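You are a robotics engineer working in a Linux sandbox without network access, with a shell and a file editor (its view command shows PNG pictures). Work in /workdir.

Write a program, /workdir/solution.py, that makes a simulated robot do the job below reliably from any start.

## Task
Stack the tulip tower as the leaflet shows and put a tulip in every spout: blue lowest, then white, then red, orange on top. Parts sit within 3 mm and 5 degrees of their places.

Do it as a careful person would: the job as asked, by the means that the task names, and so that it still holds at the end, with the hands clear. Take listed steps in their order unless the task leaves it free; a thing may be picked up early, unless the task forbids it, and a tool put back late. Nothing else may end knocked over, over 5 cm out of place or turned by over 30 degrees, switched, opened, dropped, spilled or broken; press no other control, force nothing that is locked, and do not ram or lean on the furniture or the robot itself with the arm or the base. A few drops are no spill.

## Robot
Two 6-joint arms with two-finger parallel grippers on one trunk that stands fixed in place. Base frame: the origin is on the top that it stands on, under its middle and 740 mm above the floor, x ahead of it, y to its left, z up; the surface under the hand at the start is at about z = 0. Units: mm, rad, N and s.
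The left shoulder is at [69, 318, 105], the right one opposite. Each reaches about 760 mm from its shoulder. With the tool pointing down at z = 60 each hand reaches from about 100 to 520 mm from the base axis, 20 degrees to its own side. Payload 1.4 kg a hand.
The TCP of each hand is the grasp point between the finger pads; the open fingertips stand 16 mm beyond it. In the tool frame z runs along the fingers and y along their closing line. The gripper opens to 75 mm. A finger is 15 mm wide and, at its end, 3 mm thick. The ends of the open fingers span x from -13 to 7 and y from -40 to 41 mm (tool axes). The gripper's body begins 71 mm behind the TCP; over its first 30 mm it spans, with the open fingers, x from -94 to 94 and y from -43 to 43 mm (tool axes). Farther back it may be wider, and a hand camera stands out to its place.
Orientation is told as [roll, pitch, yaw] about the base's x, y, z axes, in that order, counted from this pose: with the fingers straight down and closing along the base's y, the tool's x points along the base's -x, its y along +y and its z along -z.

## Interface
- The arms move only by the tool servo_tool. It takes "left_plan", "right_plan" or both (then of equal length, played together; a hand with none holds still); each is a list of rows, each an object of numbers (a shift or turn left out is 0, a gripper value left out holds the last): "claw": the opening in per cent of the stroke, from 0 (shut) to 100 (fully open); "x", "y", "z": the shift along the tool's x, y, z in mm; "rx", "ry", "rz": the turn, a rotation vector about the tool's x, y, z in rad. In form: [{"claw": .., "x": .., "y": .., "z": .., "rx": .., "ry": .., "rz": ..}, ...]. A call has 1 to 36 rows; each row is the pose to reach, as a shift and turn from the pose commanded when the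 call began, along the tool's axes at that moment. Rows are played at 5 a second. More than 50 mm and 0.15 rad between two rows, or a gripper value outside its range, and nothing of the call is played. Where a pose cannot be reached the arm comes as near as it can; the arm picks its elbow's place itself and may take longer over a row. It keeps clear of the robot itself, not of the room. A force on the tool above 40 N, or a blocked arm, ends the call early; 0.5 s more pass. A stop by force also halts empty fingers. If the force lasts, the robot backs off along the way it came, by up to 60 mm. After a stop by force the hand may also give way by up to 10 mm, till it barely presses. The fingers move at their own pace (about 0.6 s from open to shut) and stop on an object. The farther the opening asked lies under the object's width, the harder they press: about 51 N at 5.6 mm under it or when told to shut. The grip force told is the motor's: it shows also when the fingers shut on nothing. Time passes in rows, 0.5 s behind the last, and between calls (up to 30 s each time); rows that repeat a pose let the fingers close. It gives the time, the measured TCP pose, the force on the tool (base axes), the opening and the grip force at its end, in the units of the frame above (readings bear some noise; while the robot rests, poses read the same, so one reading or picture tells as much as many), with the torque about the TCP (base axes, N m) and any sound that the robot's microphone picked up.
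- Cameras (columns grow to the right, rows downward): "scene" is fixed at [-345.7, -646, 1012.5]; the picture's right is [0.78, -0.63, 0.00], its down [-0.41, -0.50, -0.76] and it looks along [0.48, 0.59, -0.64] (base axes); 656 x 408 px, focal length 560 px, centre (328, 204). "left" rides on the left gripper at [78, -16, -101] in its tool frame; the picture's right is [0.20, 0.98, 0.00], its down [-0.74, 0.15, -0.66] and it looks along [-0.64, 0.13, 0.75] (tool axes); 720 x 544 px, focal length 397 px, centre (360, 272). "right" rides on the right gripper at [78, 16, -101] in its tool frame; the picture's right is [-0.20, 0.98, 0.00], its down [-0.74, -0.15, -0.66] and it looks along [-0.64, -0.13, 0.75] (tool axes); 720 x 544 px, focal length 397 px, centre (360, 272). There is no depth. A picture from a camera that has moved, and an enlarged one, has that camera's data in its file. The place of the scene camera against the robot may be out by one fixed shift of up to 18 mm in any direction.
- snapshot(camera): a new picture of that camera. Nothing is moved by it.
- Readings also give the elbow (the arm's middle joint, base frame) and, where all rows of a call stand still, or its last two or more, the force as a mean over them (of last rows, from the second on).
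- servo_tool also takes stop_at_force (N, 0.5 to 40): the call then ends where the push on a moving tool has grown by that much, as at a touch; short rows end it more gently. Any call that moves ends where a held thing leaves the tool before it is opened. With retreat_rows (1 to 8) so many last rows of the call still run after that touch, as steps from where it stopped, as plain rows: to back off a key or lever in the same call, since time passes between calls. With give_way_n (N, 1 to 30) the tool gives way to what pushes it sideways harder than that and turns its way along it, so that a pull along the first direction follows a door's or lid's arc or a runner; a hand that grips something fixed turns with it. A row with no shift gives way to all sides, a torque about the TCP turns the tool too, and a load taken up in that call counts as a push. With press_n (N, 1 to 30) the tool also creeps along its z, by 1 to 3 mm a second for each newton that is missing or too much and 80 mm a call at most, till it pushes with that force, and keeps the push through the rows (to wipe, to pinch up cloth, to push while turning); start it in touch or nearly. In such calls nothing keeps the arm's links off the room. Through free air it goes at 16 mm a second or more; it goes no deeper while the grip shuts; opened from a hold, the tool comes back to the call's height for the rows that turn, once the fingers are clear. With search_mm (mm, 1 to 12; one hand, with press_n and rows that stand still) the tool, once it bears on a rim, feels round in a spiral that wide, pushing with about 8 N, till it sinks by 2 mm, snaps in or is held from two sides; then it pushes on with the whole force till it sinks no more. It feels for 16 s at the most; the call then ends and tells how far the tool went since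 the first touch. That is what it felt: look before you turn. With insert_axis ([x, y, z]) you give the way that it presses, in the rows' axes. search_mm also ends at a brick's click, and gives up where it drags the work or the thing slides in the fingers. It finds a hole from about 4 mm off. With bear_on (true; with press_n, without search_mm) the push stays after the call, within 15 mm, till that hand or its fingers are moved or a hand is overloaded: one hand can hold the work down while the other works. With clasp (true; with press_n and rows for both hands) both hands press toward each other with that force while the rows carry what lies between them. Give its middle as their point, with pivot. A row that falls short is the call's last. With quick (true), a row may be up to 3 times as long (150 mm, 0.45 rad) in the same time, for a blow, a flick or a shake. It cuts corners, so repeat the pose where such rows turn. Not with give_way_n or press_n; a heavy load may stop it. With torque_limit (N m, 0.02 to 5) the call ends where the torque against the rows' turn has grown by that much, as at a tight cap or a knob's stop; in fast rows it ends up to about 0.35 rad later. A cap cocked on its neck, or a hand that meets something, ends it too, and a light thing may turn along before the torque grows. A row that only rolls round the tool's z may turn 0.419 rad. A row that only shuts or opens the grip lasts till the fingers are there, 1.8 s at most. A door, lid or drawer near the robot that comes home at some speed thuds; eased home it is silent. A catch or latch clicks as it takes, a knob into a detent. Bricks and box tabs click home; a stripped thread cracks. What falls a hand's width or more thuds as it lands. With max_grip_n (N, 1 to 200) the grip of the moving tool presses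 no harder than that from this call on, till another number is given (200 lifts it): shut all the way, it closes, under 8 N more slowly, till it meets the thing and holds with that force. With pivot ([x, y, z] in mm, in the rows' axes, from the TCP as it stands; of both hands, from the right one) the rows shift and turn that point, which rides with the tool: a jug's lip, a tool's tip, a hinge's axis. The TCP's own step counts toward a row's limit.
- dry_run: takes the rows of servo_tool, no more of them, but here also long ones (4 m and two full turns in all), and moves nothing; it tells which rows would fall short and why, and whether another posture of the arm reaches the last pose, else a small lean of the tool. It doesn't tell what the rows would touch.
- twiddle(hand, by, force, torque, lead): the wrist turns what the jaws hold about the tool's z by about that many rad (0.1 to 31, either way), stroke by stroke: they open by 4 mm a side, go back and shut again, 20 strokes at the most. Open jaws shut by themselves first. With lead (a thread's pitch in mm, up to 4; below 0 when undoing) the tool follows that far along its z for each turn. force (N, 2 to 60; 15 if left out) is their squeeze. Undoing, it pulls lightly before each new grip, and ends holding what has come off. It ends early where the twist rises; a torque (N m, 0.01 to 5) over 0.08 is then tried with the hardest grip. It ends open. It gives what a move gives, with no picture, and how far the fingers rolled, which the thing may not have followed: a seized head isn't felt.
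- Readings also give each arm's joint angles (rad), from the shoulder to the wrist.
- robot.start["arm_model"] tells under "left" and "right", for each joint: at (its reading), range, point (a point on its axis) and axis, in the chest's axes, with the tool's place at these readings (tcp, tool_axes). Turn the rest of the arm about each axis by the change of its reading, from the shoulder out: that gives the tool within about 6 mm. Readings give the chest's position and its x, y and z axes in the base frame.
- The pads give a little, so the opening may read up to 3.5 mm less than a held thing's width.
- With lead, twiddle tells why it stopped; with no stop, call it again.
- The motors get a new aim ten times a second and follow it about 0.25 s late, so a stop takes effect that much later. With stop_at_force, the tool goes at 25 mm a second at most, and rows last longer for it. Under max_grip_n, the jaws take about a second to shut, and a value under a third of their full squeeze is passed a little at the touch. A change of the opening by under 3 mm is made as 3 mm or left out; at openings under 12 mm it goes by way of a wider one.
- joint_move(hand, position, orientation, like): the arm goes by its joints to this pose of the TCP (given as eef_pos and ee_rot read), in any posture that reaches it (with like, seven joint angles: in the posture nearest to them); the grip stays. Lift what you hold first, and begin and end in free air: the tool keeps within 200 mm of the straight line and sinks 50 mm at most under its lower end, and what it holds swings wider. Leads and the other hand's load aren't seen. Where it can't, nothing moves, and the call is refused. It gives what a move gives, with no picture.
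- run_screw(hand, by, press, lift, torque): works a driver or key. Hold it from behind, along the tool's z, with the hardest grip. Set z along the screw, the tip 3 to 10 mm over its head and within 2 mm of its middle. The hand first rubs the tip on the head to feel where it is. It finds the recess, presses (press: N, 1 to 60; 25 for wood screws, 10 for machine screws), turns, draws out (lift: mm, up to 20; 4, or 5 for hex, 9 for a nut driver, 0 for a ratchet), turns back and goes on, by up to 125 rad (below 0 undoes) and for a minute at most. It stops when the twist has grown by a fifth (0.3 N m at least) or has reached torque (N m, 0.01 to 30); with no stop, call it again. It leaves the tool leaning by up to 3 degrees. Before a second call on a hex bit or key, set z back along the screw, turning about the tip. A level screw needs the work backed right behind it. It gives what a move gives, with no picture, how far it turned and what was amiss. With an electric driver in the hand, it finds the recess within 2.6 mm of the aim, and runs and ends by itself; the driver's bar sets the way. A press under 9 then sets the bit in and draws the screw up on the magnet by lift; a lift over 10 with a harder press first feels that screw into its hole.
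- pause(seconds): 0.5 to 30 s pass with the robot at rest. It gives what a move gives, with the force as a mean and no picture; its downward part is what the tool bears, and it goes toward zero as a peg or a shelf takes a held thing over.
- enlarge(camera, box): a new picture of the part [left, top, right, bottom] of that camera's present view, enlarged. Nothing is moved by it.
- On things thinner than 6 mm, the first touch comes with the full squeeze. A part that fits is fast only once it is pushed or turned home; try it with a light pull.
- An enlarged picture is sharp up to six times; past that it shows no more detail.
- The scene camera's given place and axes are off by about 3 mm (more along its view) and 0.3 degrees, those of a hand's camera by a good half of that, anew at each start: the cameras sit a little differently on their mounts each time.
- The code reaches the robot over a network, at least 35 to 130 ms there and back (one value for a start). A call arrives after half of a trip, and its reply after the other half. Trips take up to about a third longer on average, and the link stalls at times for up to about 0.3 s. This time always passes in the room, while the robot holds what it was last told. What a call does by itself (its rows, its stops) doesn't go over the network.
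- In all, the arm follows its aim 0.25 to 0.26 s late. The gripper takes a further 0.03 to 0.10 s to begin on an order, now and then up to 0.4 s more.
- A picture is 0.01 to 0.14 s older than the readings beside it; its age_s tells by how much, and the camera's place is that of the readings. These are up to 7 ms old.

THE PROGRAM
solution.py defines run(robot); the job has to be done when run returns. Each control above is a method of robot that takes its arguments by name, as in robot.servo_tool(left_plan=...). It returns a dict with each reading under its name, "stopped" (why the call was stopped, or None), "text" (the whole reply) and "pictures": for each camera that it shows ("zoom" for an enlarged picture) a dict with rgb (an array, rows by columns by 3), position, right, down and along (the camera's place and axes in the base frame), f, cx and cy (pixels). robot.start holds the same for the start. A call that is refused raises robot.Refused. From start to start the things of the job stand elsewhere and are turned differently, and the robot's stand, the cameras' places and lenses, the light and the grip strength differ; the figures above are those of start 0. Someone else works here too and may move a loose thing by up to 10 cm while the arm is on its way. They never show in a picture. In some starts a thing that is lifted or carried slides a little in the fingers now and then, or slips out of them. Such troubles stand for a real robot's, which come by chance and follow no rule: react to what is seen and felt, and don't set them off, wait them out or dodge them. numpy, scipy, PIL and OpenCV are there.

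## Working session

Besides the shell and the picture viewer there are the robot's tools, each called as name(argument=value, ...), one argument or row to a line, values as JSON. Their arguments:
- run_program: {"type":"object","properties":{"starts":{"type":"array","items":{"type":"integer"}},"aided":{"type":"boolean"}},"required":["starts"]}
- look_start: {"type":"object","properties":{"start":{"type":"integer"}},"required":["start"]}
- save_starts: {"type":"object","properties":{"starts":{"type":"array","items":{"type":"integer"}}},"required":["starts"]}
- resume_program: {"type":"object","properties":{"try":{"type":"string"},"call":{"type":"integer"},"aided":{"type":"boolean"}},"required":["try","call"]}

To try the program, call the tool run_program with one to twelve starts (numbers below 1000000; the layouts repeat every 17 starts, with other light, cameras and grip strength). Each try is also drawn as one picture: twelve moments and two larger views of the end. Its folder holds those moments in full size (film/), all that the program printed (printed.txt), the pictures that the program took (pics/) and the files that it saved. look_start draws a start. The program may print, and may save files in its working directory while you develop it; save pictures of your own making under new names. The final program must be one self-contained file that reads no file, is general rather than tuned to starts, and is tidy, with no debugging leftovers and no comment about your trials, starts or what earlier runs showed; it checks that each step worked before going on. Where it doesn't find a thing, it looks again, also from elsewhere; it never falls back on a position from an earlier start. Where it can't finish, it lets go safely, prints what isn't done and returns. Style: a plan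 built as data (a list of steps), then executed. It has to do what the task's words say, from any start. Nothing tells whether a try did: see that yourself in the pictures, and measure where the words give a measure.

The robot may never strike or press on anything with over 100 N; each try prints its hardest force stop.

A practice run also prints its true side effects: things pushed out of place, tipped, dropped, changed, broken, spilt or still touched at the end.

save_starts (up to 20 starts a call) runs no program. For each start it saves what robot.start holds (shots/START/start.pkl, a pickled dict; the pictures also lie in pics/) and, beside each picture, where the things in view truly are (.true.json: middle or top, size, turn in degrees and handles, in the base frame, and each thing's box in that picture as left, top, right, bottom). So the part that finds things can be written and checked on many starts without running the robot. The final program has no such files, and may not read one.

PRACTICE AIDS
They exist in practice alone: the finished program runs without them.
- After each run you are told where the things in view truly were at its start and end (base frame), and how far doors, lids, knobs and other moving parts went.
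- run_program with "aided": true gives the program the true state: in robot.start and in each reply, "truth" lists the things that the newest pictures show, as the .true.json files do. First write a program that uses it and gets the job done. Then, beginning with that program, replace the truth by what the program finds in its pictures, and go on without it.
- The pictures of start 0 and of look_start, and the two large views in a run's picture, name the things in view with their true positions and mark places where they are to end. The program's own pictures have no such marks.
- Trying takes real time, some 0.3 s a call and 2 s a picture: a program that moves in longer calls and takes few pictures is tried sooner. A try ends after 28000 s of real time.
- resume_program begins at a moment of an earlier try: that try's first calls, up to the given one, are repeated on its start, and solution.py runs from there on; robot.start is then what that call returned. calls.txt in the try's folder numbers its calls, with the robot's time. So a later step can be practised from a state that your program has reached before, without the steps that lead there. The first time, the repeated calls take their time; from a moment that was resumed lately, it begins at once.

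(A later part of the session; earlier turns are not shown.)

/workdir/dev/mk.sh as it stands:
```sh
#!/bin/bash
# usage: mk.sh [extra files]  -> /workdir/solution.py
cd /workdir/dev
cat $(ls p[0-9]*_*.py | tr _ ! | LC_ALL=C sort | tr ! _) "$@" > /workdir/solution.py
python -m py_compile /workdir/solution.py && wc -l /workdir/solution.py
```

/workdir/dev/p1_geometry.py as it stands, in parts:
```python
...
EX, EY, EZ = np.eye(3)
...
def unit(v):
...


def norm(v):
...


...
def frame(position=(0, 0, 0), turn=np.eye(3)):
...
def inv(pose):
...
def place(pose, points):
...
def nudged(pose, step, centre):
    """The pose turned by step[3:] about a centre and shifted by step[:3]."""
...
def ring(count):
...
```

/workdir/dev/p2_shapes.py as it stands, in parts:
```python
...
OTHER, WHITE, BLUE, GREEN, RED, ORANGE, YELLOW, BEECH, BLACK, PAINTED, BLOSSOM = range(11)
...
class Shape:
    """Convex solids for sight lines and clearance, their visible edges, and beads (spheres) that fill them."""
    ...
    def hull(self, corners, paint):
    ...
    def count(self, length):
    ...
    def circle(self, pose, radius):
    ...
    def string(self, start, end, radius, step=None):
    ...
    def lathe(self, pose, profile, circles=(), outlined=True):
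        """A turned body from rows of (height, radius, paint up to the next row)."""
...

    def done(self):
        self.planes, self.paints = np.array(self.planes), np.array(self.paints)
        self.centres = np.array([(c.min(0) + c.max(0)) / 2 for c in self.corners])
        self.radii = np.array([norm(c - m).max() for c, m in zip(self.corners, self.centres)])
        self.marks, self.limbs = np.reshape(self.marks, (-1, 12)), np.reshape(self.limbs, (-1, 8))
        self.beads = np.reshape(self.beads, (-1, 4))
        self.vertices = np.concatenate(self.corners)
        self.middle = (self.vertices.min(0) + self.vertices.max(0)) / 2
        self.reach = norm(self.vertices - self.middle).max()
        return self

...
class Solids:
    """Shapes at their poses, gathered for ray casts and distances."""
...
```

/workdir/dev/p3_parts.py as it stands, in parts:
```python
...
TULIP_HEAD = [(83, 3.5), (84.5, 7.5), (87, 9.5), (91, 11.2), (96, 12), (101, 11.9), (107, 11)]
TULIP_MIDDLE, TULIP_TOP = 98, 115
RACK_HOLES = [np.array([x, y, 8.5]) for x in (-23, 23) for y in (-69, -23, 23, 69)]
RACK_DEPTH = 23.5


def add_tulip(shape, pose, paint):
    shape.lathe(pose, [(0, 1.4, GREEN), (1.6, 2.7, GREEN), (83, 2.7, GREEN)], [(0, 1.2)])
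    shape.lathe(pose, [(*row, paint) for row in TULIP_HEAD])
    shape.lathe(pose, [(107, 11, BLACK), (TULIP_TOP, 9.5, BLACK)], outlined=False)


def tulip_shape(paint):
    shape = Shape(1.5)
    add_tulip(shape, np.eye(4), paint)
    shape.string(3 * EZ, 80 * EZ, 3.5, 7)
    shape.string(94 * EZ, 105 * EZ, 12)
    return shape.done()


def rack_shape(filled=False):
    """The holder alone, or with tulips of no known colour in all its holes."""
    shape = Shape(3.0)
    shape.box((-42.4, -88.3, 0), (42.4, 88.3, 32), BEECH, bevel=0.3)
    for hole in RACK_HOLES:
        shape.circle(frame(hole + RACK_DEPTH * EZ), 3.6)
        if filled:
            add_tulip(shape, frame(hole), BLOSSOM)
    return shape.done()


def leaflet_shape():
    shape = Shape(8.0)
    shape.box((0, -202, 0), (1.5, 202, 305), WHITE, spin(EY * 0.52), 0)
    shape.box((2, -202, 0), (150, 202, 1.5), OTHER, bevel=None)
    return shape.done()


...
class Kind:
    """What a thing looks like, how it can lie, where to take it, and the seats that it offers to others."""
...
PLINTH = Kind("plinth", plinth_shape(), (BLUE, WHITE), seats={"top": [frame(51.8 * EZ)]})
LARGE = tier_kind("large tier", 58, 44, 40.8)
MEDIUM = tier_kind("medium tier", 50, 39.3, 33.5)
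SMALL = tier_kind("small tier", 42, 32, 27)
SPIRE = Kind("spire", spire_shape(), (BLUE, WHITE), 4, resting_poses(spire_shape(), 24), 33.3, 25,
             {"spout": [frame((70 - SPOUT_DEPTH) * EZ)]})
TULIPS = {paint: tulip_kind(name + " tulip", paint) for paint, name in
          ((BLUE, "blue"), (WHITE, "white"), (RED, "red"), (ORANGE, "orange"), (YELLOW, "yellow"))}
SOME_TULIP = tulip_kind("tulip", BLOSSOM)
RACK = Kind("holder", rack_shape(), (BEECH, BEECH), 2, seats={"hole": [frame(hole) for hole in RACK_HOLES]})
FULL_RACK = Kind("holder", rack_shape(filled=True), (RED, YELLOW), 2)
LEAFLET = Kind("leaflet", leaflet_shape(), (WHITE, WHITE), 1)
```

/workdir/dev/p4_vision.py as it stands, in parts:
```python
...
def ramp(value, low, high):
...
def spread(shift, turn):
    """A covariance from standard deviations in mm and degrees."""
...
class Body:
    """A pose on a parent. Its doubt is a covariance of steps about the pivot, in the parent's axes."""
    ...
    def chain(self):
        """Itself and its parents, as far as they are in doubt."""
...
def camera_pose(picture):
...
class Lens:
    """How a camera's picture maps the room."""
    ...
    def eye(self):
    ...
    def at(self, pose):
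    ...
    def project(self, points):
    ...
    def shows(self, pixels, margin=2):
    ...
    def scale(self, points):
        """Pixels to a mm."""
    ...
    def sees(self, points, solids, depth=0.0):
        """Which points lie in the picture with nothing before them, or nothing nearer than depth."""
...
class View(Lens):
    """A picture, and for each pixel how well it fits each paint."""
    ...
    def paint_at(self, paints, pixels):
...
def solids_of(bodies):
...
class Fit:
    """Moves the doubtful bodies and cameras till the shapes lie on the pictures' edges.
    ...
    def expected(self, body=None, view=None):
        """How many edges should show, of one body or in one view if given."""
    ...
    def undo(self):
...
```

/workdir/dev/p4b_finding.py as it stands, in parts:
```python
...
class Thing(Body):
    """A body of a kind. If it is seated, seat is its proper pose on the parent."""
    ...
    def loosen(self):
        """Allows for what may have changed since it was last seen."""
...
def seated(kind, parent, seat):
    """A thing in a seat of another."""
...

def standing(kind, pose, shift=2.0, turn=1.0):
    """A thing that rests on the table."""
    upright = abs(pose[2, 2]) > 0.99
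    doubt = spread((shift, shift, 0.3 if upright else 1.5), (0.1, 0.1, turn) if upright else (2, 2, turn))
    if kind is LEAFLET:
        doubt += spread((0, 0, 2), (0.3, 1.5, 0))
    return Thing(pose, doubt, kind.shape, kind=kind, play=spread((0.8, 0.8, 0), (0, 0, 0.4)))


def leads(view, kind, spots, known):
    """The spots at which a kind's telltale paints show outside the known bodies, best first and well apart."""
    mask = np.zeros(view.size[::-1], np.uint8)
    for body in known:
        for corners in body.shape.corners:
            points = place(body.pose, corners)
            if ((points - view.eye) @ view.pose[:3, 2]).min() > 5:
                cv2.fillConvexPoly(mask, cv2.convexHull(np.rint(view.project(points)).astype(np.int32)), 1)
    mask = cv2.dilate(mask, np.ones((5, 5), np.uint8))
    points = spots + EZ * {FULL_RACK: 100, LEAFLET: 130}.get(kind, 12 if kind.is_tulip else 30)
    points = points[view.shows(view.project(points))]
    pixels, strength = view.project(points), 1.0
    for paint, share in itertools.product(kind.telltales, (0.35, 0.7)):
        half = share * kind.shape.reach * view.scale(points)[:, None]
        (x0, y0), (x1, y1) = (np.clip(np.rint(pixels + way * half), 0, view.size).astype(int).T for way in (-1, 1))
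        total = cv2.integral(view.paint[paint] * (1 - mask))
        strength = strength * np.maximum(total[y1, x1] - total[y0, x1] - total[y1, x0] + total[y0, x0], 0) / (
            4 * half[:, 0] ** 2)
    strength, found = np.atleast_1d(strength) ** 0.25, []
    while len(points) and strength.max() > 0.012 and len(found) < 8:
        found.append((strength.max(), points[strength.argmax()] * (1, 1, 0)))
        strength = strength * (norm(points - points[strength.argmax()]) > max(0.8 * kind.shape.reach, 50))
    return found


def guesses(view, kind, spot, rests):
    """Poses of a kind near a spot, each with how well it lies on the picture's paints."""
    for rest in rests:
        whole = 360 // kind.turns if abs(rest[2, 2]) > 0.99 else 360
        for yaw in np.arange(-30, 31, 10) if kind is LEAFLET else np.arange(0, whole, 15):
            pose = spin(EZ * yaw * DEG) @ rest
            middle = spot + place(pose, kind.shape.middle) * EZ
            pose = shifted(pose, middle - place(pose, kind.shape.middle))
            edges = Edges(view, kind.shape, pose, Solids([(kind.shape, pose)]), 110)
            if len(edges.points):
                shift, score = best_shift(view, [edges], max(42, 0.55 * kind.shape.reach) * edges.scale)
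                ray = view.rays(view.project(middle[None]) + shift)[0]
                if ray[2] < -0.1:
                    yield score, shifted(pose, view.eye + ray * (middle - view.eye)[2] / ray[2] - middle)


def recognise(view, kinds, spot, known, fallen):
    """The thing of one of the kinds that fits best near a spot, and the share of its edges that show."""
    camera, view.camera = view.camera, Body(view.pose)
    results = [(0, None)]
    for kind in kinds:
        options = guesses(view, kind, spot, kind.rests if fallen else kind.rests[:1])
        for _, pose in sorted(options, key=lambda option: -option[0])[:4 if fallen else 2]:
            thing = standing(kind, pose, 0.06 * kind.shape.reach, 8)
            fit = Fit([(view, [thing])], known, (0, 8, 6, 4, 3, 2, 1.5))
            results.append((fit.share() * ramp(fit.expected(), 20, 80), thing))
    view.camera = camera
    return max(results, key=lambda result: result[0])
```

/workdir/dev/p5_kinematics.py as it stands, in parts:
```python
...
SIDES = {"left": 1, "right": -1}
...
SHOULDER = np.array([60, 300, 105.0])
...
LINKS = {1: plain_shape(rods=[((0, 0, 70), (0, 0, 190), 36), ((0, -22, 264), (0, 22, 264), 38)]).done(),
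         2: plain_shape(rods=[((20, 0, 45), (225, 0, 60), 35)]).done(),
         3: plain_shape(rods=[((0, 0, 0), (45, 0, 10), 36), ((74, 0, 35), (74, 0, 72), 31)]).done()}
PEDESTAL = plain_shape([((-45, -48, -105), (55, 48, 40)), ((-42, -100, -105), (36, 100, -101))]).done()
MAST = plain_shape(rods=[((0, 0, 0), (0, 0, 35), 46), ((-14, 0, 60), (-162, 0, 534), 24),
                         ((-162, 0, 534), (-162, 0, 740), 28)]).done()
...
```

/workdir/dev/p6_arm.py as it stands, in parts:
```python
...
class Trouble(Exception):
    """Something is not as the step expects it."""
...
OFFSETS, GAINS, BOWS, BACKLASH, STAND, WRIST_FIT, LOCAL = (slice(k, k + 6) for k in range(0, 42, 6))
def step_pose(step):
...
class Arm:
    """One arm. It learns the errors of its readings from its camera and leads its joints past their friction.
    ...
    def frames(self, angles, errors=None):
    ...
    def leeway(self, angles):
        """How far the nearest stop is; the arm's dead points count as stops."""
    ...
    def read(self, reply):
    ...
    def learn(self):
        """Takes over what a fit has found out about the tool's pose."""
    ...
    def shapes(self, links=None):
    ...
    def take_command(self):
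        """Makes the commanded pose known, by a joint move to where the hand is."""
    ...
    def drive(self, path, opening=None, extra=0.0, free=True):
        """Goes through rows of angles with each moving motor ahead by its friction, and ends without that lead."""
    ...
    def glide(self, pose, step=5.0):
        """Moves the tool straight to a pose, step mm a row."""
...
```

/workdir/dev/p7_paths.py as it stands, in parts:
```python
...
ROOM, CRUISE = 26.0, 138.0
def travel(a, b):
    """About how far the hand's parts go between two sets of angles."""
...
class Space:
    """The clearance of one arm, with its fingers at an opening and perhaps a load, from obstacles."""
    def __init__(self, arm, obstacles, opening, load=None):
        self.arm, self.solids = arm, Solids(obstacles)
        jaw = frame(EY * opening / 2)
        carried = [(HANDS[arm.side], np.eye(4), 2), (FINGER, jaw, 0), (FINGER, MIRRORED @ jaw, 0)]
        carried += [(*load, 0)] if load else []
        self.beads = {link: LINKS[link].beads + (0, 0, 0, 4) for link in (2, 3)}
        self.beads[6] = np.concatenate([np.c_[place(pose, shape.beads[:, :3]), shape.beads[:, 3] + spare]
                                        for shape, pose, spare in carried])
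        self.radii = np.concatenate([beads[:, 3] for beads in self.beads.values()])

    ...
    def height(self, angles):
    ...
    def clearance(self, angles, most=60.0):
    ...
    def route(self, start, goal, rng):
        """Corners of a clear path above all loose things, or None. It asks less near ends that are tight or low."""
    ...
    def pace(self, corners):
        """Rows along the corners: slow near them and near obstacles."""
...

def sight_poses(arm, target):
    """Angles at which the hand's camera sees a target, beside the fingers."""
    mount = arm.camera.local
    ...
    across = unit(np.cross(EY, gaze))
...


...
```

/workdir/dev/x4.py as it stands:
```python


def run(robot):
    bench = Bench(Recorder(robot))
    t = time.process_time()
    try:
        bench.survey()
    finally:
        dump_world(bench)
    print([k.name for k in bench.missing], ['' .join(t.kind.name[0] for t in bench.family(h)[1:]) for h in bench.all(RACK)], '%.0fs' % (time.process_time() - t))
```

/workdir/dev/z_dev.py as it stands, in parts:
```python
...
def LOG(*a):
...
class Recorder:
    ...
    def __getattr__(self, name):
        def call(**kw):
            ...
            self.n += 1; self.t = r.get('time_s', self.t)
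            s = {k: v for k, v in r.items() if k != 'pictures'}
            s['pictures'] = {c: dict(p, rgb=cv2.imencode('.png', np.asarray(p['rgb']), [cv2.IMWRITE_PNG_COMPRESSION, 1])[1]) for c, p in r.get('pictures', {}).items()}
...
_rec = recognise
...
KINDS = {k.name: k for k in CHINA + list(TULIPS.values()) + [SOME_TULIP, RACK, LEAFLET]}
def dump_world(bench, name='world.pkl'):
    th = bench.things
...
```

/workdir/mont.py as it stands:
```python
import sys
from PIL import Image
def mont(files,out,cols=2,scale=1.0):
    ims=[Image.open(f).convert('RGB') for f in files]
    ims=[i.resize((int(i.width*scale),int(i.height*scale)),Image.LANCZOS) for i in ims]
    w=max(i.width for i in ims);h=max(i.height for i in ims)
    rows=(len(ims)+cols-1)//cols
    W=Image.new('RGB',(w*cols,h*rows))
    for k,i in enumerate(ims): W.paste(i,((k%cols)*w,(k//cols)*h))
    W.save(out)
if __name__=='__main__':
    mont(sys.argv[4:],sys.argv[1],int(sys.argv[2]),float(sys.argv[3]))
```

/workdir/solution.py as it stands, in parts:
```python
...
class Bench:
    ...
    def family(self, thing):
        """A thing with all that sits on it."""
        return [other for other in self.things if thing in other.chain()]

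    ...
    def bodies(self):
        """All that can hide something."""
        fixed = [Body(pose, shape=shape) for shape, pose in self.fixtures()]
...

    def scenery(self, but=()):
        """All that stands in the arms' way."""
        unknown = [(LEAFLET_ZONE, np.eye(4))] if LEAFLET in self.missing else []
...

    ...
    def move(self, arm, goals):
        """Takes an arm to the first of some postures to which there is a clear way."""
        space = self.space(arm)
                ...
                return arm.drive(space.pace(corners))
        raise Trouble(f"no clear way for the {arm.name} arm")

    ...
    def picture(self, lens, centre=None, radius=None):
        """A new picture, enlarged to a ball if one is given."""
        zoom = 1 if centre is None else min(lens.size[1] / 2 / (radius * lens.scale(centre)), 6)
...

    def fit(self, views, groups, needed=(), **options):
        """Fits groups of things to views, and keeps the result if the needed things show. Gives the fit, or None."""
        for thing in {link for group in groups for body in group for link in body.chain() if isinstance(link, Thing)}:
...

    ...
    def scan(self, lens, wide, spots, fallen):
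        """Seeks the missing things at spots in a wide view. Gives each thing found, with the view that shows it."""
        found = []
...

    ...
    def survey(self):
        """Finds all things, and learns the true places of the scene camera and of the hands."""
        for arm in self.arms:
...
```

View /tmp/a.png

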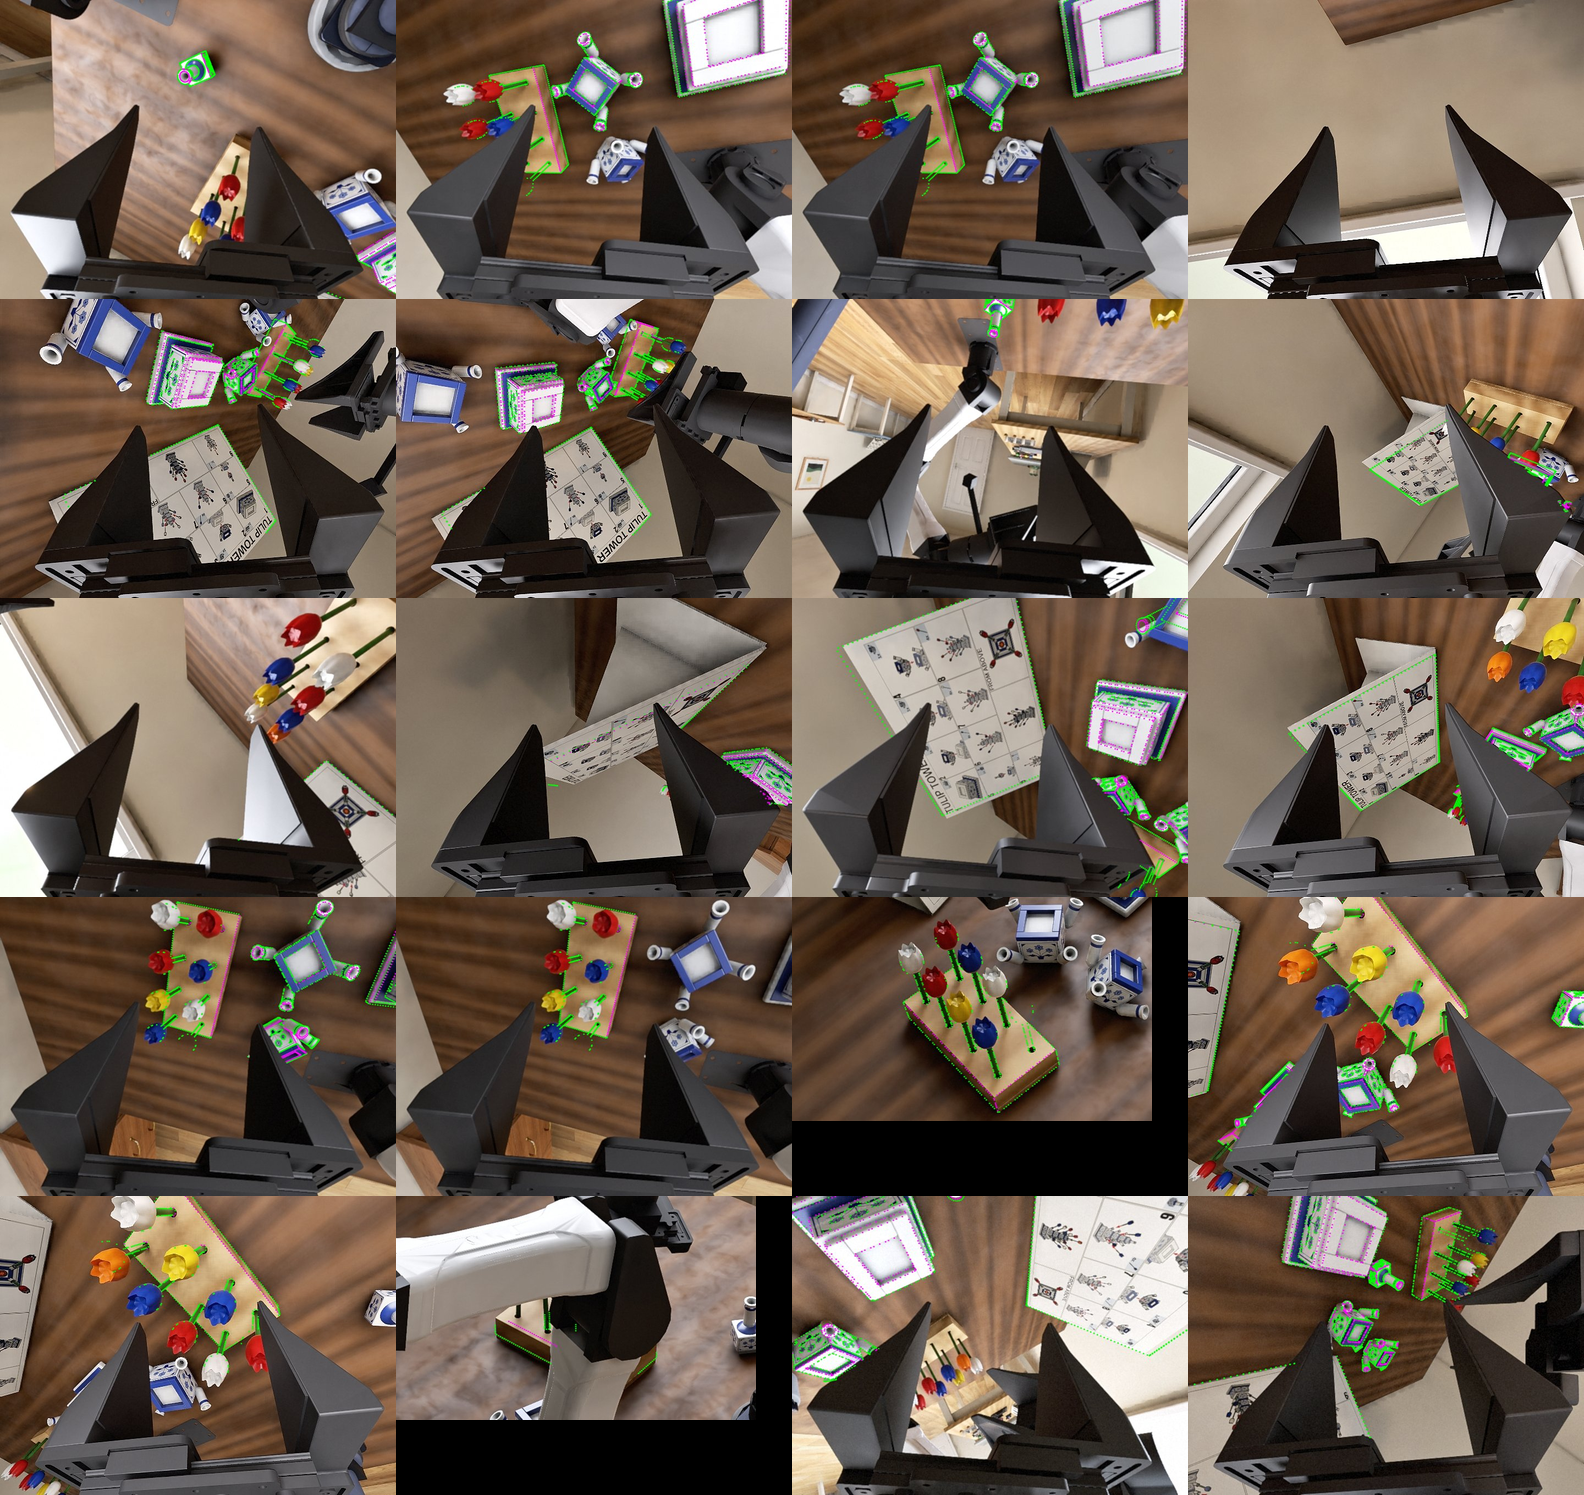

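```bash
cd /workdir && ls runs/016_start0/pics/*scene.png runs/016_start7/pics/*scene.png; python mont.py /tmp/a.png 2 1 $(ls runs/016_start0/pics/*scene.png | sed -n 2,3p) $(ls runs/016_start7/pics/*scene.png | sed -n 2,3p)
```

```text
runs/016_start0/pics/000_scene.png
runs/016_start0/pics/011_scene.png
runs/016_start0/pics/036_scene.png
runs/016_start0/pics/046_scene.png
runs/016_start0/pics/052_scene.png
runs/016_start7/pics/000_scene.png
runs/016_start7/pics/011_scene.png
runs/016_start7/pics/039_scene.png
runs/016_start7/pics/054_scene.png
runs/016_start7/pics/063_scene.png
```

View /tmp/a.png

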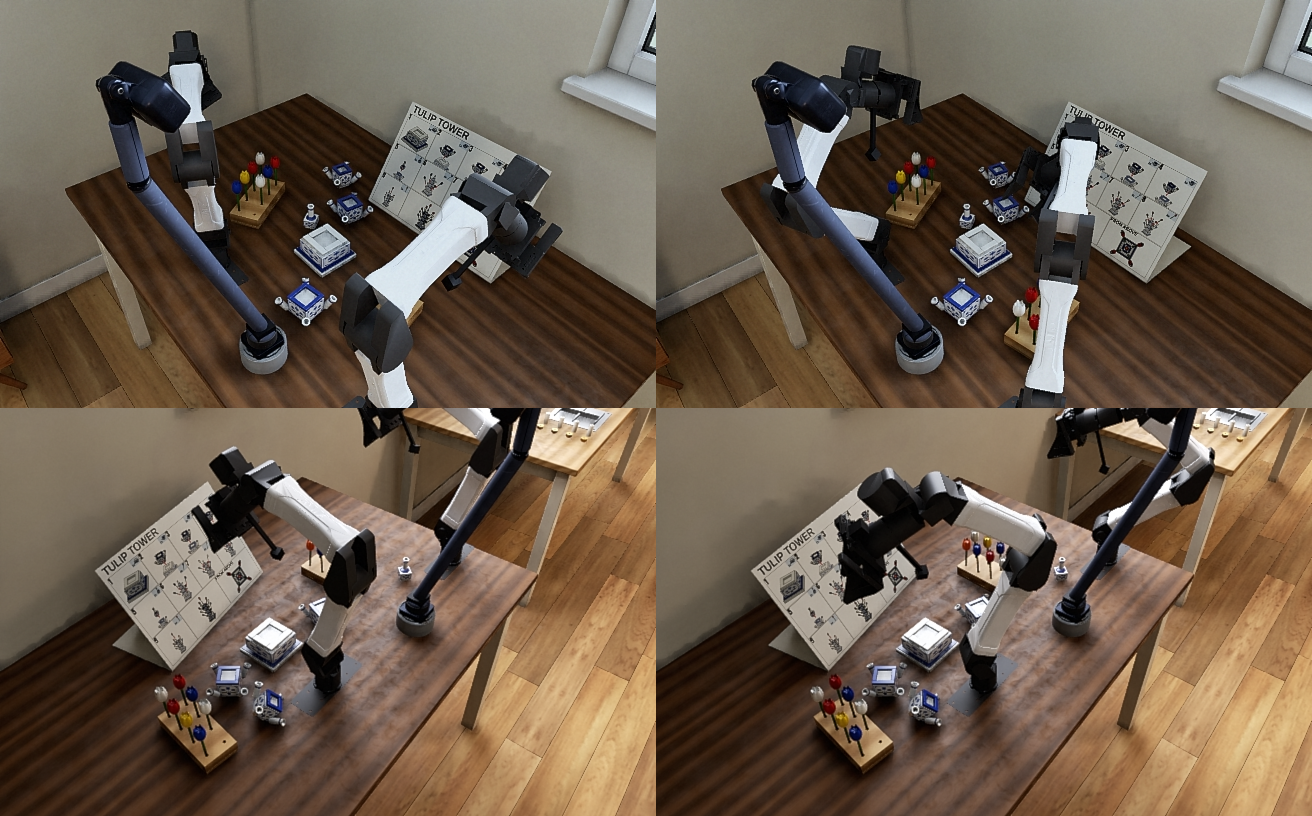

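```bash
cd /workdir/dev && cat > ed.py <<'EOF'
def sub(f,a,b):
    s=open(f).read(); assert s.count(a)==1,(f,a[:60],s.count(a)); open(f,'w').write(s.replace(a,b))
def cut(f,a,b,new=''):
    """replace from the start of a up to (not including) b"""
    s=open(f).read(); assert s.count(a)==1,(f,a[:60],s.count(a)); i=s.index(a); j=len(s) if b is None else s.index(b,i+1); open(f,'w').write(s[:i]+new+s[j:])
EOF
python - <<'EOF'
from ed import *
sub('p2_shapes.py','''    def done(self):''','''    def add(self, other, pose):
        """Takes in the solids and edges of another shape."""
        turn = pose[:3, :3].T
        self.planes += list(other.planes @ inv(pose))
        self.corners += [place(pose, corners) for corners in other.corners]
        self.paints += list(other.paints)
        self.marks += list(other.marks @ linalg.block_diag(*[turn] * 4) + np.r_[pose[:3, 3], np.zeros(9)])
        self.limbs += list(other.limbs @ linalg.block_diag(turn, turn, np.eye(2)) + np.r_[pose[:3, 3], np.zeros(5)])

    def done(self):''')
cut('p3_parts.py','def add_tulip(','def leaflet_shape','''def tulip_shape(paint):
    shape = Shape(1.5)
    shape.lathe(np.eye(4), [(0, 1.4, GREEN), (1.6, 2.7, GREEN), (83, 2.7, GREEN)], [(0, 1.2)])
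    shape.lathe(np.eye(4), [(*row, paint) for row in TULIP_HEAD])
    shape.lathe(np.eye(4), [(107, 11, BLACK), (TULIP_TOP, 9.5, BLACK)], outlined=False)
    shape.string(3 * EZ, 80 * EZ, 3.5, 7)
    shape.string(94 * EZ, 105 * EZ, 12)
    return shape.done()


def holder_shape():
    shape = Shape(1.5)
    shape.box((-42.4, -88.3, 0), (42.4, 88.3, 32), BEECH, bevel=0.3)
    for hole in HOLES:
        shape.circle(frame(hole + HOLE_DEPTH * EZ), 3.6)
    return shape.done()


''')
sub('p3_parts.py','RACK_HOLES = [np','HOLES = [np')
sub('p3_parts.py','RACK_DEPTH = 23.5','HOLE_DEPTH = 23.5')
cut('p3_parts.py','RACK = Kind(','LEAFLET = Kind','''HOLDER = Kind("holder", holder_shape(), (RED, YELLOW, BEECH), 2, seats={"hole": [frame(hole) for hole in HOLES]})
''')
cut('p4b_finding.py','def standing(','def leads(','''def table_doubt(thing, shift, turn):
    """The doubt about a thing that rests on the table."""
    upright = abs(thing.local[2, 2]) > 0.99
    doubt = spread((shift, shift, 0.3 if upright else 1.5), (0.1, 0.1, turn) if upright else (2, 2, turn))
    return doubt + spread((0, 0, 2), (0.3, 1.5, 0)) * (thing.kind is LEAFLET)


def standing(kind, pose=np.eye(4), shift=2.0, turn=1.0):
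    thing = Thing(pose, shape=kind.shape, kind=kind, play=spread((0.8, 0.8, 0), (0, 0, 0.4)))
    thing.doubt = table_doubt(thing, shift, turn)
    return thing


def whole(group):
    """The kind of the first of some things, with the others on it."""
    root, shape = group[0], Shape()
    if len(group) == 1:
        return root.kind
    for thing in group:
        shape.add(thing.shape, inv(root.pose) @ thing.pose)
    return Kind(root.kind.name, shape.done(), root.kind.telltales, 1)


''')
cut('p4b_finding.py','    points = spots + EZ * {FULL_RACK','def guesses(','''    points = spots + EZ * (12 if kind.is_tulip else kind.shape.middle[2])
    points = points[view.shows(view.project(points))]
    pixels, covers = view.project(points), []
    for paint, share in itertools.product(kind.telltales, (0.4, 0.75)):
        half = share * kind.shape.reach * view.scale(points)[:, None]
        (x0, y0), (x1, y1) = (np.clip(np.rint(pixels + way * half), 0, view.size).astype(int).T for way in (-1, 1))
        total = cv2.integral(view.paint[paint] * (1 - mask))
        covers.append((total[y1, x1] - total[y0, x1] - total[y1, x0] + total[y0, x0]) / (4 * half[:, 0] ** 2))
    strength, found = np.exp(np.log(np.maximum(covers, 0.0005)).mean(0)), []
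    while len(points) and strength.max() > 0.012 and len(found) < 8:
        found.append(points[strength.argmax()] * (1, 1, 0))
        strength = strength * (norm(points - points[strength.argmax()]) > max(0.8 * kind.shape.reach, 50))
    return found


''')
cut('p4b_finding.py','def recognise(',None,'''def recognise(view, kinds, spot, known, fallen):
    """The share of edges that show, the kind and the pose of what fits best near a spot."""
    results, sight = [(0, None, None)], unit(spot - view.eye)
    for kind in kinds:
        options = guesses(view, kind, spot, kind.rests if fallen else kind.rests[:1])
        for _, pose in sorted(options, key=lambda option: -option[0])[:4 if fallen else 3]:
            trial, thing = view.at(view.pose), standing(kind, pose, 0.06 * kind.shape.reach, 8)
            trial.camera.pivot = np.zeros(3)
            trial.camera.doubt = linalg.block_diag(np.outer(sight, sight) * 12 ** 2, np.zeros((3, 3))) + spread(0.01, 0.001)
            fit = Fit([(trial, [thing])], known, (0, 8, 6, 4, 3, 2, 2))
            results.append((fit.share() * ramp(fit.expected(), 20, 80), kind, thing.pose))
    return max(results, key=lambda result: result[0])
''')
cut('p7_paths.py','def sight_poses(',None,'''def posture_table(arm, rng):
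    """Many postures with the hand well above the table."""
    angles = rng.uniform((-1.9, -1.1, -1.1, -0.6, -1.1, -1.3), (1.9, 1.0, 1.2, 1.5, 1.1, 1.3), (40000, 6))
    angles = angles[arm.leeway(angles) > 0.12]
    tools = arm.frames(angles)[:, 6]
    points = tools[:, :3, 3]
    keep = np.all((points > (40, -640, 170)) & (points < (600, 740, 520)), 1) & (tools[:, 2, 2] < 0.1)
    return angles[keep], tools[keep] @ arm.camera.local


def facing(arm, table, target, farthest):
    """Those of the postures in which the hand's camera has a target in the free part of its picture."""
    angles, cameras = table
    x, y, z = ((target - cameras[:, :3, 3])[:, None] @ cameras[:, :3, :3])[:, 0].T
    return angles[(z > 190) & (z < farthest) & (abs(x) < 0.4 * z) & (y > -0.42 * z) & (y < -0.15 * z)]
''')
sub('p7_paths.py','''        self.beads = {link: LINKS[link].beads + (0, 0, 0, 4) for link in (2, 3)}
''','''        self.beads = {link: shape.beads + (0, 0, 0, 4) for link, shape in LINKS.items()}
        self.beads[1] = self.beads[1][self.beads[1][:, 2] > 180]
''')
EOF
cat > p8_bench.py <<'EOF'


# ---------------------------------------------------------------- the bench: what is known of it, and looking at it

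SPOTS = np.array([(x, y, 0.0) for x in range(60, 670, 15) for y in range(-600, 760, 15)])
CHINA = [PLINTH, LARGE, MEDIUM, SMALL, SPIRE]
LEAFLET_ZONE = Shape()
LEAFLET_ZONE.hull([(x, y, z) for x, z in ((400, 0), (540, 275), (800, 275), (800, 0)) for y in (-700, 800)], BLACK)
LEAFLET_ZONE.done()
BLOSSOM_POINTS = np.concatenate([ring(8) * radius + EZ * z for radius in (3, 7) for z in (93, 99, 105)])
SEEN, SURE = 0.28, 0.45


class Bench:
    """The robot, the things whose places it knows, and the groups of things that it misses, by their kinds."""

    def __init__(self, robot):
        self.robot, self.rng = robot, np.random.default_rng(0)
        self.arms = [Arm(robot, name) for name in SIDES]
        self.postures = {arm: posture_table(arm, self.rng) for arm in self.arms}
        picture = robot.start["pictures"]["scene"]
        self.scene = Lens("scene", picture, Body(camera_pose(picture), pivot=np.zeros(3)))
        holders = [[holder] + [seated(SOME_TULIP, holder, seat) for seat in HOLDER.seats["hole"]]
                   for holder in (standing(HOLDER), standing(HOLDER))]
        groups = [[standing(LEAFLET)]] + holders + [[standing(kind)] for kind in CHINA]
        self.things, self.missing = [], {whole(group): group for group in groups}

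    def other(self, arm):
        return self.arms[1 - self.arms.index(arm)]

    def nearest_arm(self, point):
        return min(self.arms, key=lambda arm: norm(point - SHOULDER * [1, arm.side, 1]))

    def all(self, *kinds):
        return [thing for thing in self.things if thing.kind in kinds]

    def group(self, thing):
        """A thing with all that sits on it."""
        return [thing] + [other for other in self.things if thing in other.chain()[1:]]

    def fixtures(self):
        stands = [arm.errors[STAND] for arm in self.arms]
        return [(MAST, step_pose(np.mean(stands, 0)))] + [
            (PEDESTAL, step_pose(stand) @ frame(SHOULDER * [1, arm.side, 1])) for arm, stand in zip(self.arms, stands)]

    def bodies(self):
        """All that can hide something."""
        fixed = [Body(pose, shape=shape) for shape, pose in self.fixtures()]
        return self.things + fixed + [body for arm in self.arms for body in arm.bodies()]

    def scenery(self, but=()):
        """All that stands in the arms' way."""
        unknown = [(LEAFLET_ZONE, np.eye(4))] if LEAFLET in self.missing else []
        return self.fixtures() + unknown + [(thing.shape, thing.pose) for thing in self.things if thing not in but]

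    def space(self, arm, extra=()):
        load = arm.load and (arm.load.shape, arm.load.local)
        return Space(arm, self.scenery([arm.load]) + self.other(arm).shapes() + list(extra), arm.gap, load)

    def move(self, arm, goals):
        """Takes an arm to the first of some postures to which there is a clear way."""
        space = self.space(arm)
        for goal in goals:
            if travel(goal, arm.angles) < 1:
                return
            corners = space.route(arm.angles, goal, self.rng)
            if corners is not None:
                return arm.drive(space.pace(corners))
        raise Trouble(f"no clear way for the {arm.name} arm")

    def station(self, arm, merit, targets=(), farthest=700, avoid=()):
        """Takes an arm to a clear posture of high merit that faces one of the targets, if there are any.

        The merit is a function of its lens there and of the solids that would then be about.
        """
        table, space = self.postures[arm], self.space(arm, avoid)
        options = [facing(arm, table, target, farthest) for target in targets] + [table[0][:20 if len(targets) else None]]
        options = np.r_[[arm.angles], self.rng.permutation(np.concatenate(options))[:400]]
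        room = np.minimum(space.clearance(options) - ROOM, space.height(options) - CRUISE) - arm.spare
        options = options[room >= min(5, room.max())][:160]
        rest = self.scenery() + (list(avoid) or self.other(arm).shapes())
        merits = [merit(arm.lens.at(links[6] @ arm.camera.local), Solids(rest + arm.shapes(links)))
                  for links in arm.frames(options)]
        away = travel(options, arm.angles)
        self.move(arm, options[np.argsort(away / 6000 + 0.03 * (away > 1) - merits)[:4]])

    def picture(self, lens, centre=None, radius=None):
        """A new picture, enlarged to a ball if one is given."""
        zoom = 1 if centre is None else min(lens.size[1] / 2 / (radius * lens.scale(centre)), 6)
        if zoom < 1.3:
            picture = self.robot.snapshot(camera=lens.name)["pictures"][lens.name]
        else:
            half = lens.size / 2 / zoom
            middle = np.clip(lens.project(centre), half, lens.size - half)
            box = np.rint([middle - half, middle + half]).astype(int).ravel().tolist()
            picture = self.robot.enlarge(camera=lens.name, box=box)["pictures"]["zoom"]
        if lens is not self.scene:
            return View(lens.name, picture, lens.camera)
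        return View(lens.name, picture, Body(np.eye(4), spread(2, 0.03), pivot=np.zeros(3), parent=lens.camera))

    def fit(self, views, groups, needed=(), **options):
        """Fits groups of things to views, and keeps the result if the needed things show. Gives the fit, or None."""
        for thing in {link for group in groups for body in group for link in body.chain() if isinstance(link, Thing)}:
            thing.loosen()
        fit = Fit([(view, group) for view in views for group in groups], self.bodies(), **options)
        if min(fit.share(thing) for thing in needed or [None]) < SEEN:
            return fit.undo()
        for arm in self.arms:
            if arm.tool in fit.slots:
                arm.learn()
        return fit

    def orient(self, arm):
        """Finds where a hand truly is from the known things in its view, and gives that view."""
        view = self.picture(arm.lens)
        self.fit([view], [self.all(HOLDER, *CHINA)], blurs=(0, 14, 10, 8, 6, 4, 3, 2, 1.5, 1.5))
        return view

    def inspect(self, arm, thing, shun=()):
        """Looks at a thing from nearby and from above, if that can be, and unlike some earlier views."""
        points = place(thing.pose, BLOSSOM_POINTS if thing.kind.is_tulip else thing.shape.vertices[::3])

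        def merit(lens, solids):
            again = sum(np.exp(-norm(lens.eye - view.eye) / 120) for view in shun)
            steep = unit(lens.eye - thing.centre)[2]
            depth = 20 if thing.kind.is_tulip else 2 * thing.shape.reach
            return lens.sees(points, solids, depth).mean() * (0.4 + steep) * lens.scale(thing.centre) ** 0.3 - again

        self.station(arm, merit, [points.mean(0)])
        return self.orient(arm)

    def scan(self, lens, wide, spots, fallen):
        """Seeks the missing things at spots in a wide view. Gives each thing found, with the view that shows it."""
        found = []
        for telltales in dict.fromkeys(kind.telltales for kind in self.missing):
            barren = []
            while kinds := [kind for kind in self.missing if kind.telltales == telltales]:
                results, model = [(0, None, None, None)], kinds[len(kinds) // 2]
                size = max(kind.shape.reach for kind in kinds) + 45
                for spot in leads(wide, model, spots, self.bodies())[:len(barren) + 3]:
                    if results[-1][0] < SURE and all(norm(spot - other) > 40 for other in barren):
                        view = wide if model is LEAFLET else self.picture(lens, spot + model.shape.middle * EZ, size)
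                        share, kind, pose = recognise(view, kinds, spot, self.bodies(), fallen)
                        results.append((share, kind, pose, view))
                        if 0.15 < share < SURE:
                            middle = place(pose, kind.shape.middle) * (1, 1, 0)
                            results.append((*recognise(view, kinds, middle, self.bodies(), fallen), view))
                        barren += [spot] * int(max(share, results[-1][0]) < SEEN)
                share, kind, pose, view = max(results, key=lambda result: result[0])
                if share < SEEN:
                    break
                group = self.missing.pop(kind)
                group[0].local = pose
                group[0].doubt = table_doubt(group[0], 4, 2)
                self.things += group
                found.append((view, group[0]))
        return found

    def search(self, spots, fallen, lenses):
        """Seeks the missing things with some lenses in turn, each time where least has been seen."""
        samples = self.rng.permutation(spots)[:300] + 35 * EZ
        unseen, found = np.ones(len(samples)), []

        def merit(lens, solids):
            return lens.sees(samples, solids, 60) @ unseen / unseen.sum()

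        for lens in lenses:
            if not self.missing:
                break
            if lens is self.scene:
                for arm in self.arms:
                    self.station(arm, lambda _, solids: 3 * merit(self.scene, solids))
                view = self.picture(lens)
            else:
                arm = next(arm for arm in self.arms if arm.lens is lens)
                self.station(arm, merit, self.rng.choice(samples, 4, p=unseen / unseen.sum()))
                view = self.orient(arm)
            unseen[lens.sees(samples, solids_of(self.bodies()), 60)] *= 0.05
            found += self.scan(lens, view, spots, fallen)
        return found

    def read_holes(self, holder, views):
        """Sets down which tulip stands in each of a holder's holes, as far as the views show them."""
        solids, paints = solids_of(self.bodies()), np.array(list(TULIPS))
        for tulip in self.group(holder)[1:]:
            points = place(tulip.pose, BLOSSOM_POINTS)
            shown = [(view, view.project(points[view.sees(points, solids, 20)])) for view in views]
            votes = [view.paint_at(paints[:, None], pixels).mean(1) for view, pixels in shown if len(pixels) > 24]
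            if votes and np.min(votes, 0).max() < 0.35:
                self.things.remove(tulip)
            elif votes:
                tulip.kind = TULIPS[paints[np.min(votes, 0).argmax()]]
                tulip.shape = tulip.kind.shape

    def level_scene(self, found):
        """Corrects the scene camera's height and tilt by the sizes of things that stand on the table."""
        self.scene.camera.doubt = spread((0.1, 0.1, 10), (0.3, 0.3, 0.01))
        for _, thing in found:
            thing.doubt = table_doubt(thing, 20, 3)
        Fit([(view, [thing]) for view, thing in found], self.bodies()[len(self.things):], (4, 3, 2, 2, 1.5, 1.5))
        self.scene.camera.doubt = None
        for _, thing in found:
            thing.doubt = table_doubt(thing, 2, 1)

    def survey(self):
        """Finds all things, and learns the true places of the scene camera and of the hands."""
        found = self.scan(self.scene, self.picture(self.scene), SPOTS, False)
        for arm in self.arms:
            arm.take_command()
            start = arm.tool.pose
            out = unit((start[:3, 3] - SHOULDER * [1, arm.side, 1]) * [1, 1, 0])
            for shift, tilt, step in ((70 * EZ, 0.25, 12), (170 * EZ - 40 * out, 0.75, 25)):
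                arm.glide(nudged(start, np.r_[shift, np.cross(out, EZ) * tilt], start[:3, 3]), step)
        self.level_scene(found + self.search(SPOTS, True, [self.scene] * 2))
        for arm in self.arms:
            views, shoulder = [], SHOULDER * [1, arm.side, 1]
            china = sorted(self.all(*CHINA), key=lambda thing: abs(norm(thing.centre - shoulder) - 380))
            for thing in (china * 3)[:3]:
                views.append(self.inspect(arm, thing, views))
        self.search(SPOTS, True, ([arm.lens for arm in self.arms] + [self.scene]) * 3)
        for holder in self.all(HOLDER):
            views, unread = [], [holder]
            while unread and len(views) < 6:
                views += [self.inspect(self.nearest_arm(holder.centre), unread[0], views),
                          self.picture(self.scene, holder.centre + 45 * EZ, 130)]
                self.fit(views[-2:], [[holder]])
                self.read_holes(holder, views[-2:])
                unread = [thing for thing in self.group(holder) if thing.kind is SOME_TULIP]
EOF
python - <<'EOF'
from ed import *
cut('z_dev.py','def recognise(','def dump_world','''def recognise(view, kinds, spot, known, fallen):
    t = time.process_time(); s, k, p = _rec(view, kinds, spot, known, fallen)
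    LOG('  recognise', view.name, spot[:2], '%.2f' % s, k and (k.name, p[:3, 3], round(np.degrees(np.arccos(min(1, p[2, 2]))))), '%.1fs' % (time.process_time() - t))
    return s, k, p
KINDS = {k.name: k for k in CHINA + list(TULIPS.values()) + [SOME_TULIP, HOLDER, LEAFLET]}
''')
sub('x4.py','bench.family(h)[1:]) for h in bench.all(RACK)','bench.group(h)[1:]) for h in bench.all(HOLDER)')
EOF
cat > t5.py <<'EOF'
from dv import *
class R: start=pickle.load(open('../shots/0/start.pkl','rb'))
t=time.time();b=Bench(R);print(time.time()-t)
for a in b.arms:
    print(len(b.postures[a][0]),[len(facing(a,b.postures[a],np.array(t),700)) for t in ([300,130,30],[300,330,250],[140,34,30],[200,600,100],[250,-120,100])])
EOF
export OMP_NUM_THREADS=1 OPENBLAS_NUM_THREADS=1; python t5.py; ./mk.sh z_dev.py x4.py
```

```text
1510 /workdir/solution.pyTraceback (most recent call last):
  File "<stdin>", line 33, in <module>
  File "/workdir/dev/ed.py", line 5, in cut
    s=open(f).read(); assert s.count(a)==1,(f,a[:60],s.count(a)); i=s.index(a); j=len(s) if b is None else s.index(b,i+1); open(f,'w').write(s[:i]+new+s[j:])
                             ^^^^^^^^^^^^^
AssertionError: ('p3_parts.py', 'RACK = Kind(', 2)
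Traceback (most recent call last):
  File "/workdir/dev/t5.py", line 1, in <module>
    from dv import *
  File "/workdir/dev/dv.py", line 3, in <module>
    for f in sorted(glob.glob('/workdir/dev/p[0-9]*_*.py'),key=lambda f:f.replace('_','!')): exec(compile(open(f).read(),f,'exec'))
                                                                                             ~~~~^^^^^^^^^^^^^^^^^^^^^^^^^^^^^^^^^^
  File "/workdir/dev/p3_parts.py", line 139, in <module>
    RACK = Kind("holder", rack_shape(), (BEECH, BEECH), 2, seats={"hole": [frame(hole) for hole in RACK_HOLES]})
                          ^^^^^^^^^^
NameError: name 'rack_shape' is not defined
```

```bash
cd /workdir/dev && python - <<'EOF'
from ed import *
cut('p3_parts.py','\nRACK = Kind(','LEAFLET = Kind','''
HOLDER = Kind("holder", holder_shape(), (RED, YELLOW, BEECH), 2, seats={"hole": [frame(hole) for hole in HOLES]})
''')
cut('p4b_finding.py','def standing(','def leads(','''def table_doubt(thing, shift, turn):
    """The doubt about a thing that rests on the table."""
    upright = abs(thing.local[2, 2]) > 0.99
    doubt = spread((shift, shift, 0.3 if upright else 1.5), (0.1, 0.1, turn) if upright else (2, 2, turn))
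    return doubt + spread((0, 0, 2), (0.3, 1.5, 0)) * (thing.kind is LEAFLET)


def standing(kind, pose=np.eye(4), shift=2.0, turn=1.0):
    thing = Thing(pose, shape=kind.shape, kind=kind, play=spread((0.8, 0.8, 0), (0, 0, 0.4)))
    thing.doubt = table_doubt(thing, shift, turn)
    return thing


def whole(group):
    """The kind of the first of some things, with the others on it."""
    root, shape = group[0], Shape()
    if len(group) == 1:
        return root.kind
    for thing in group:
        shape.add(thing.shape, inv(root.pose) @ thing.pose)
    return Kind(root.kind.name, shape.done(), root.kind.telltales, 1)


''')
cut('p4b_finding.py','    points = spots + EZ * {FULL_RACK','def guesses(','''    points = spots + EZ * (12 if kind.is_tulip else kind.shape.middle[2])
    points = points[view.shows(view.project(points))]
    pixels, covers = view.project(points), []
    for paint, share in itertools.product(kind.telltales, (0.4, 0.75)):
        half = share * kind.shape.reach * view.scale(points)[:, None]
        (x0, y0), (x1, y1) = (np.clip(np.rint(pixels + way * half), 0, view.size).astype(int).T for way in (-1, 1))
        total = cv2.integral(view.paint[paint] * (1 - mask))
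        covers.append((total[y1, x1] - total[y0, x1] - total[y1, x0] + total[y0, x0]) / (4 * half[:, 0] ** 2))
    strength, found = np.exp(np.log(np.maximum(covers, 0.0005)).mean(0)), []
    while len(points) and strength.max() > 0.012 and len(found) < 8:
        found.append(points[strength.argmax()] * (1, 1, 0))
        strength = strength * (norm(points - points[strength.argmax()]) > max(0.8 * kind.shape.reach, 50))
    return found


''')
cut('p4b_finding.py','def recognise(',None,'''def recognise(view, kinds, spot, known, fallen):
    """The share of edges that show, the kind and the pose of what fits best near a spot."""
    results, sight = [(0, None, None)], np.r_[unit(spot - view.eye), 0, 0, 0]
    for kind in kinds:
        options = guesses(view, kind, spot, kind.rests if fallen else kind.rests[:1])
        for _, pose in sorted(options, key=lambda option: -option[0])[:4 if fallen else 3]:
            trial, thing = view.at(view.pose), standing(kind, pose, 0.06 * kind.shape.reach, 8)
            trial.camera.pivot, trial.camera.doubt = np.zeros(3), np.outer(sight, sight) * 12 ** 2 + spread(0.01, 0.001)
            fit = Fit([(trial, [thing])], known, (0, 8, 6, 4, 3, 2, 2))
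            results.append((fit.share() * ramp(fit.expected(), 20, 80), kind, thing.pose))
    return max(results, key=lambda result: result[0])
''')
cut('p7_paths.py','def sight_poses(',None,'''def posture_table(arm, rng):
    """Many postures with the hand well above the table, and the poses of its camera in them."""
    angles = rng.uniform((-1.9, -1.1, -1.1, -0.6, -1.1, -1.3), (1.9, 1.0, 1.2, 1.5, 1.1, 1.3), (40000, 6))
    angles = angles[arm.leeway(angles) > 0.12]
    tools = arm.frames(angles)[:, 6]
    points = tools[:, :3, 3]
    keep = np.all((points > (40, -640, 170)) & (points < (600, 740, 520)), 1) & (tools[:, 2, 2] < 0.1)
    return angles[keep], tools[keep] @ arm.camera.local


def facing(table, target, farthest):
    """Those of the postures in which the hand's camera has a target in the free part of its picture."""
    angles, cameras = table
    x, y, z = ((target - cameras[:, :3, 3])[:, None] @ cameras[:, :3, :3])[:, 0].T
    return angles[(z > 190) & (z < farthest) & (abs(x) < 0.4 * z) & (y > -0.42 * z) & (y < -0.15 * z)]
''')
sub('p7_paths.py','''        self.beads = {link: LINKS[link].beads + (0, 0, 0, 4) for link in (2, 3)}
''','''        self.beads = {link: shape.beads + (0, 0, 0, 4) for link, shape in LINKS.items()}
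        self.beads[1] = self.beads[1][self.beads[1][:, 2] > 180]
''')
sub('p8_bench.py','facing(arm, table,','facing(table,')
sub('t5.py','facing(a,b','facing(b')
EOF
export OMP_NUM_THREADS=1 OPENBLAS_NUM_THREADS=1; python t5.py; ./mk.sh z_dev.py x4.py; wc -l p*.py
```

```text
0.1592109203338623
6875 [14, 2, 6, 38, 89]
6187 [90, 211, 24, 74, 12]
1519 /workdir/solution.py
   97 p1_geometry.py
  171 p2_shapes.py
  140 p3_parts.py
  283 p4_vision.py
  105 p4b_finding.py
  102 p5_kinematics.py
  204 p6_arm.py
  109 p7_paths.py
  228 p8_bench.py
 1439 total
```

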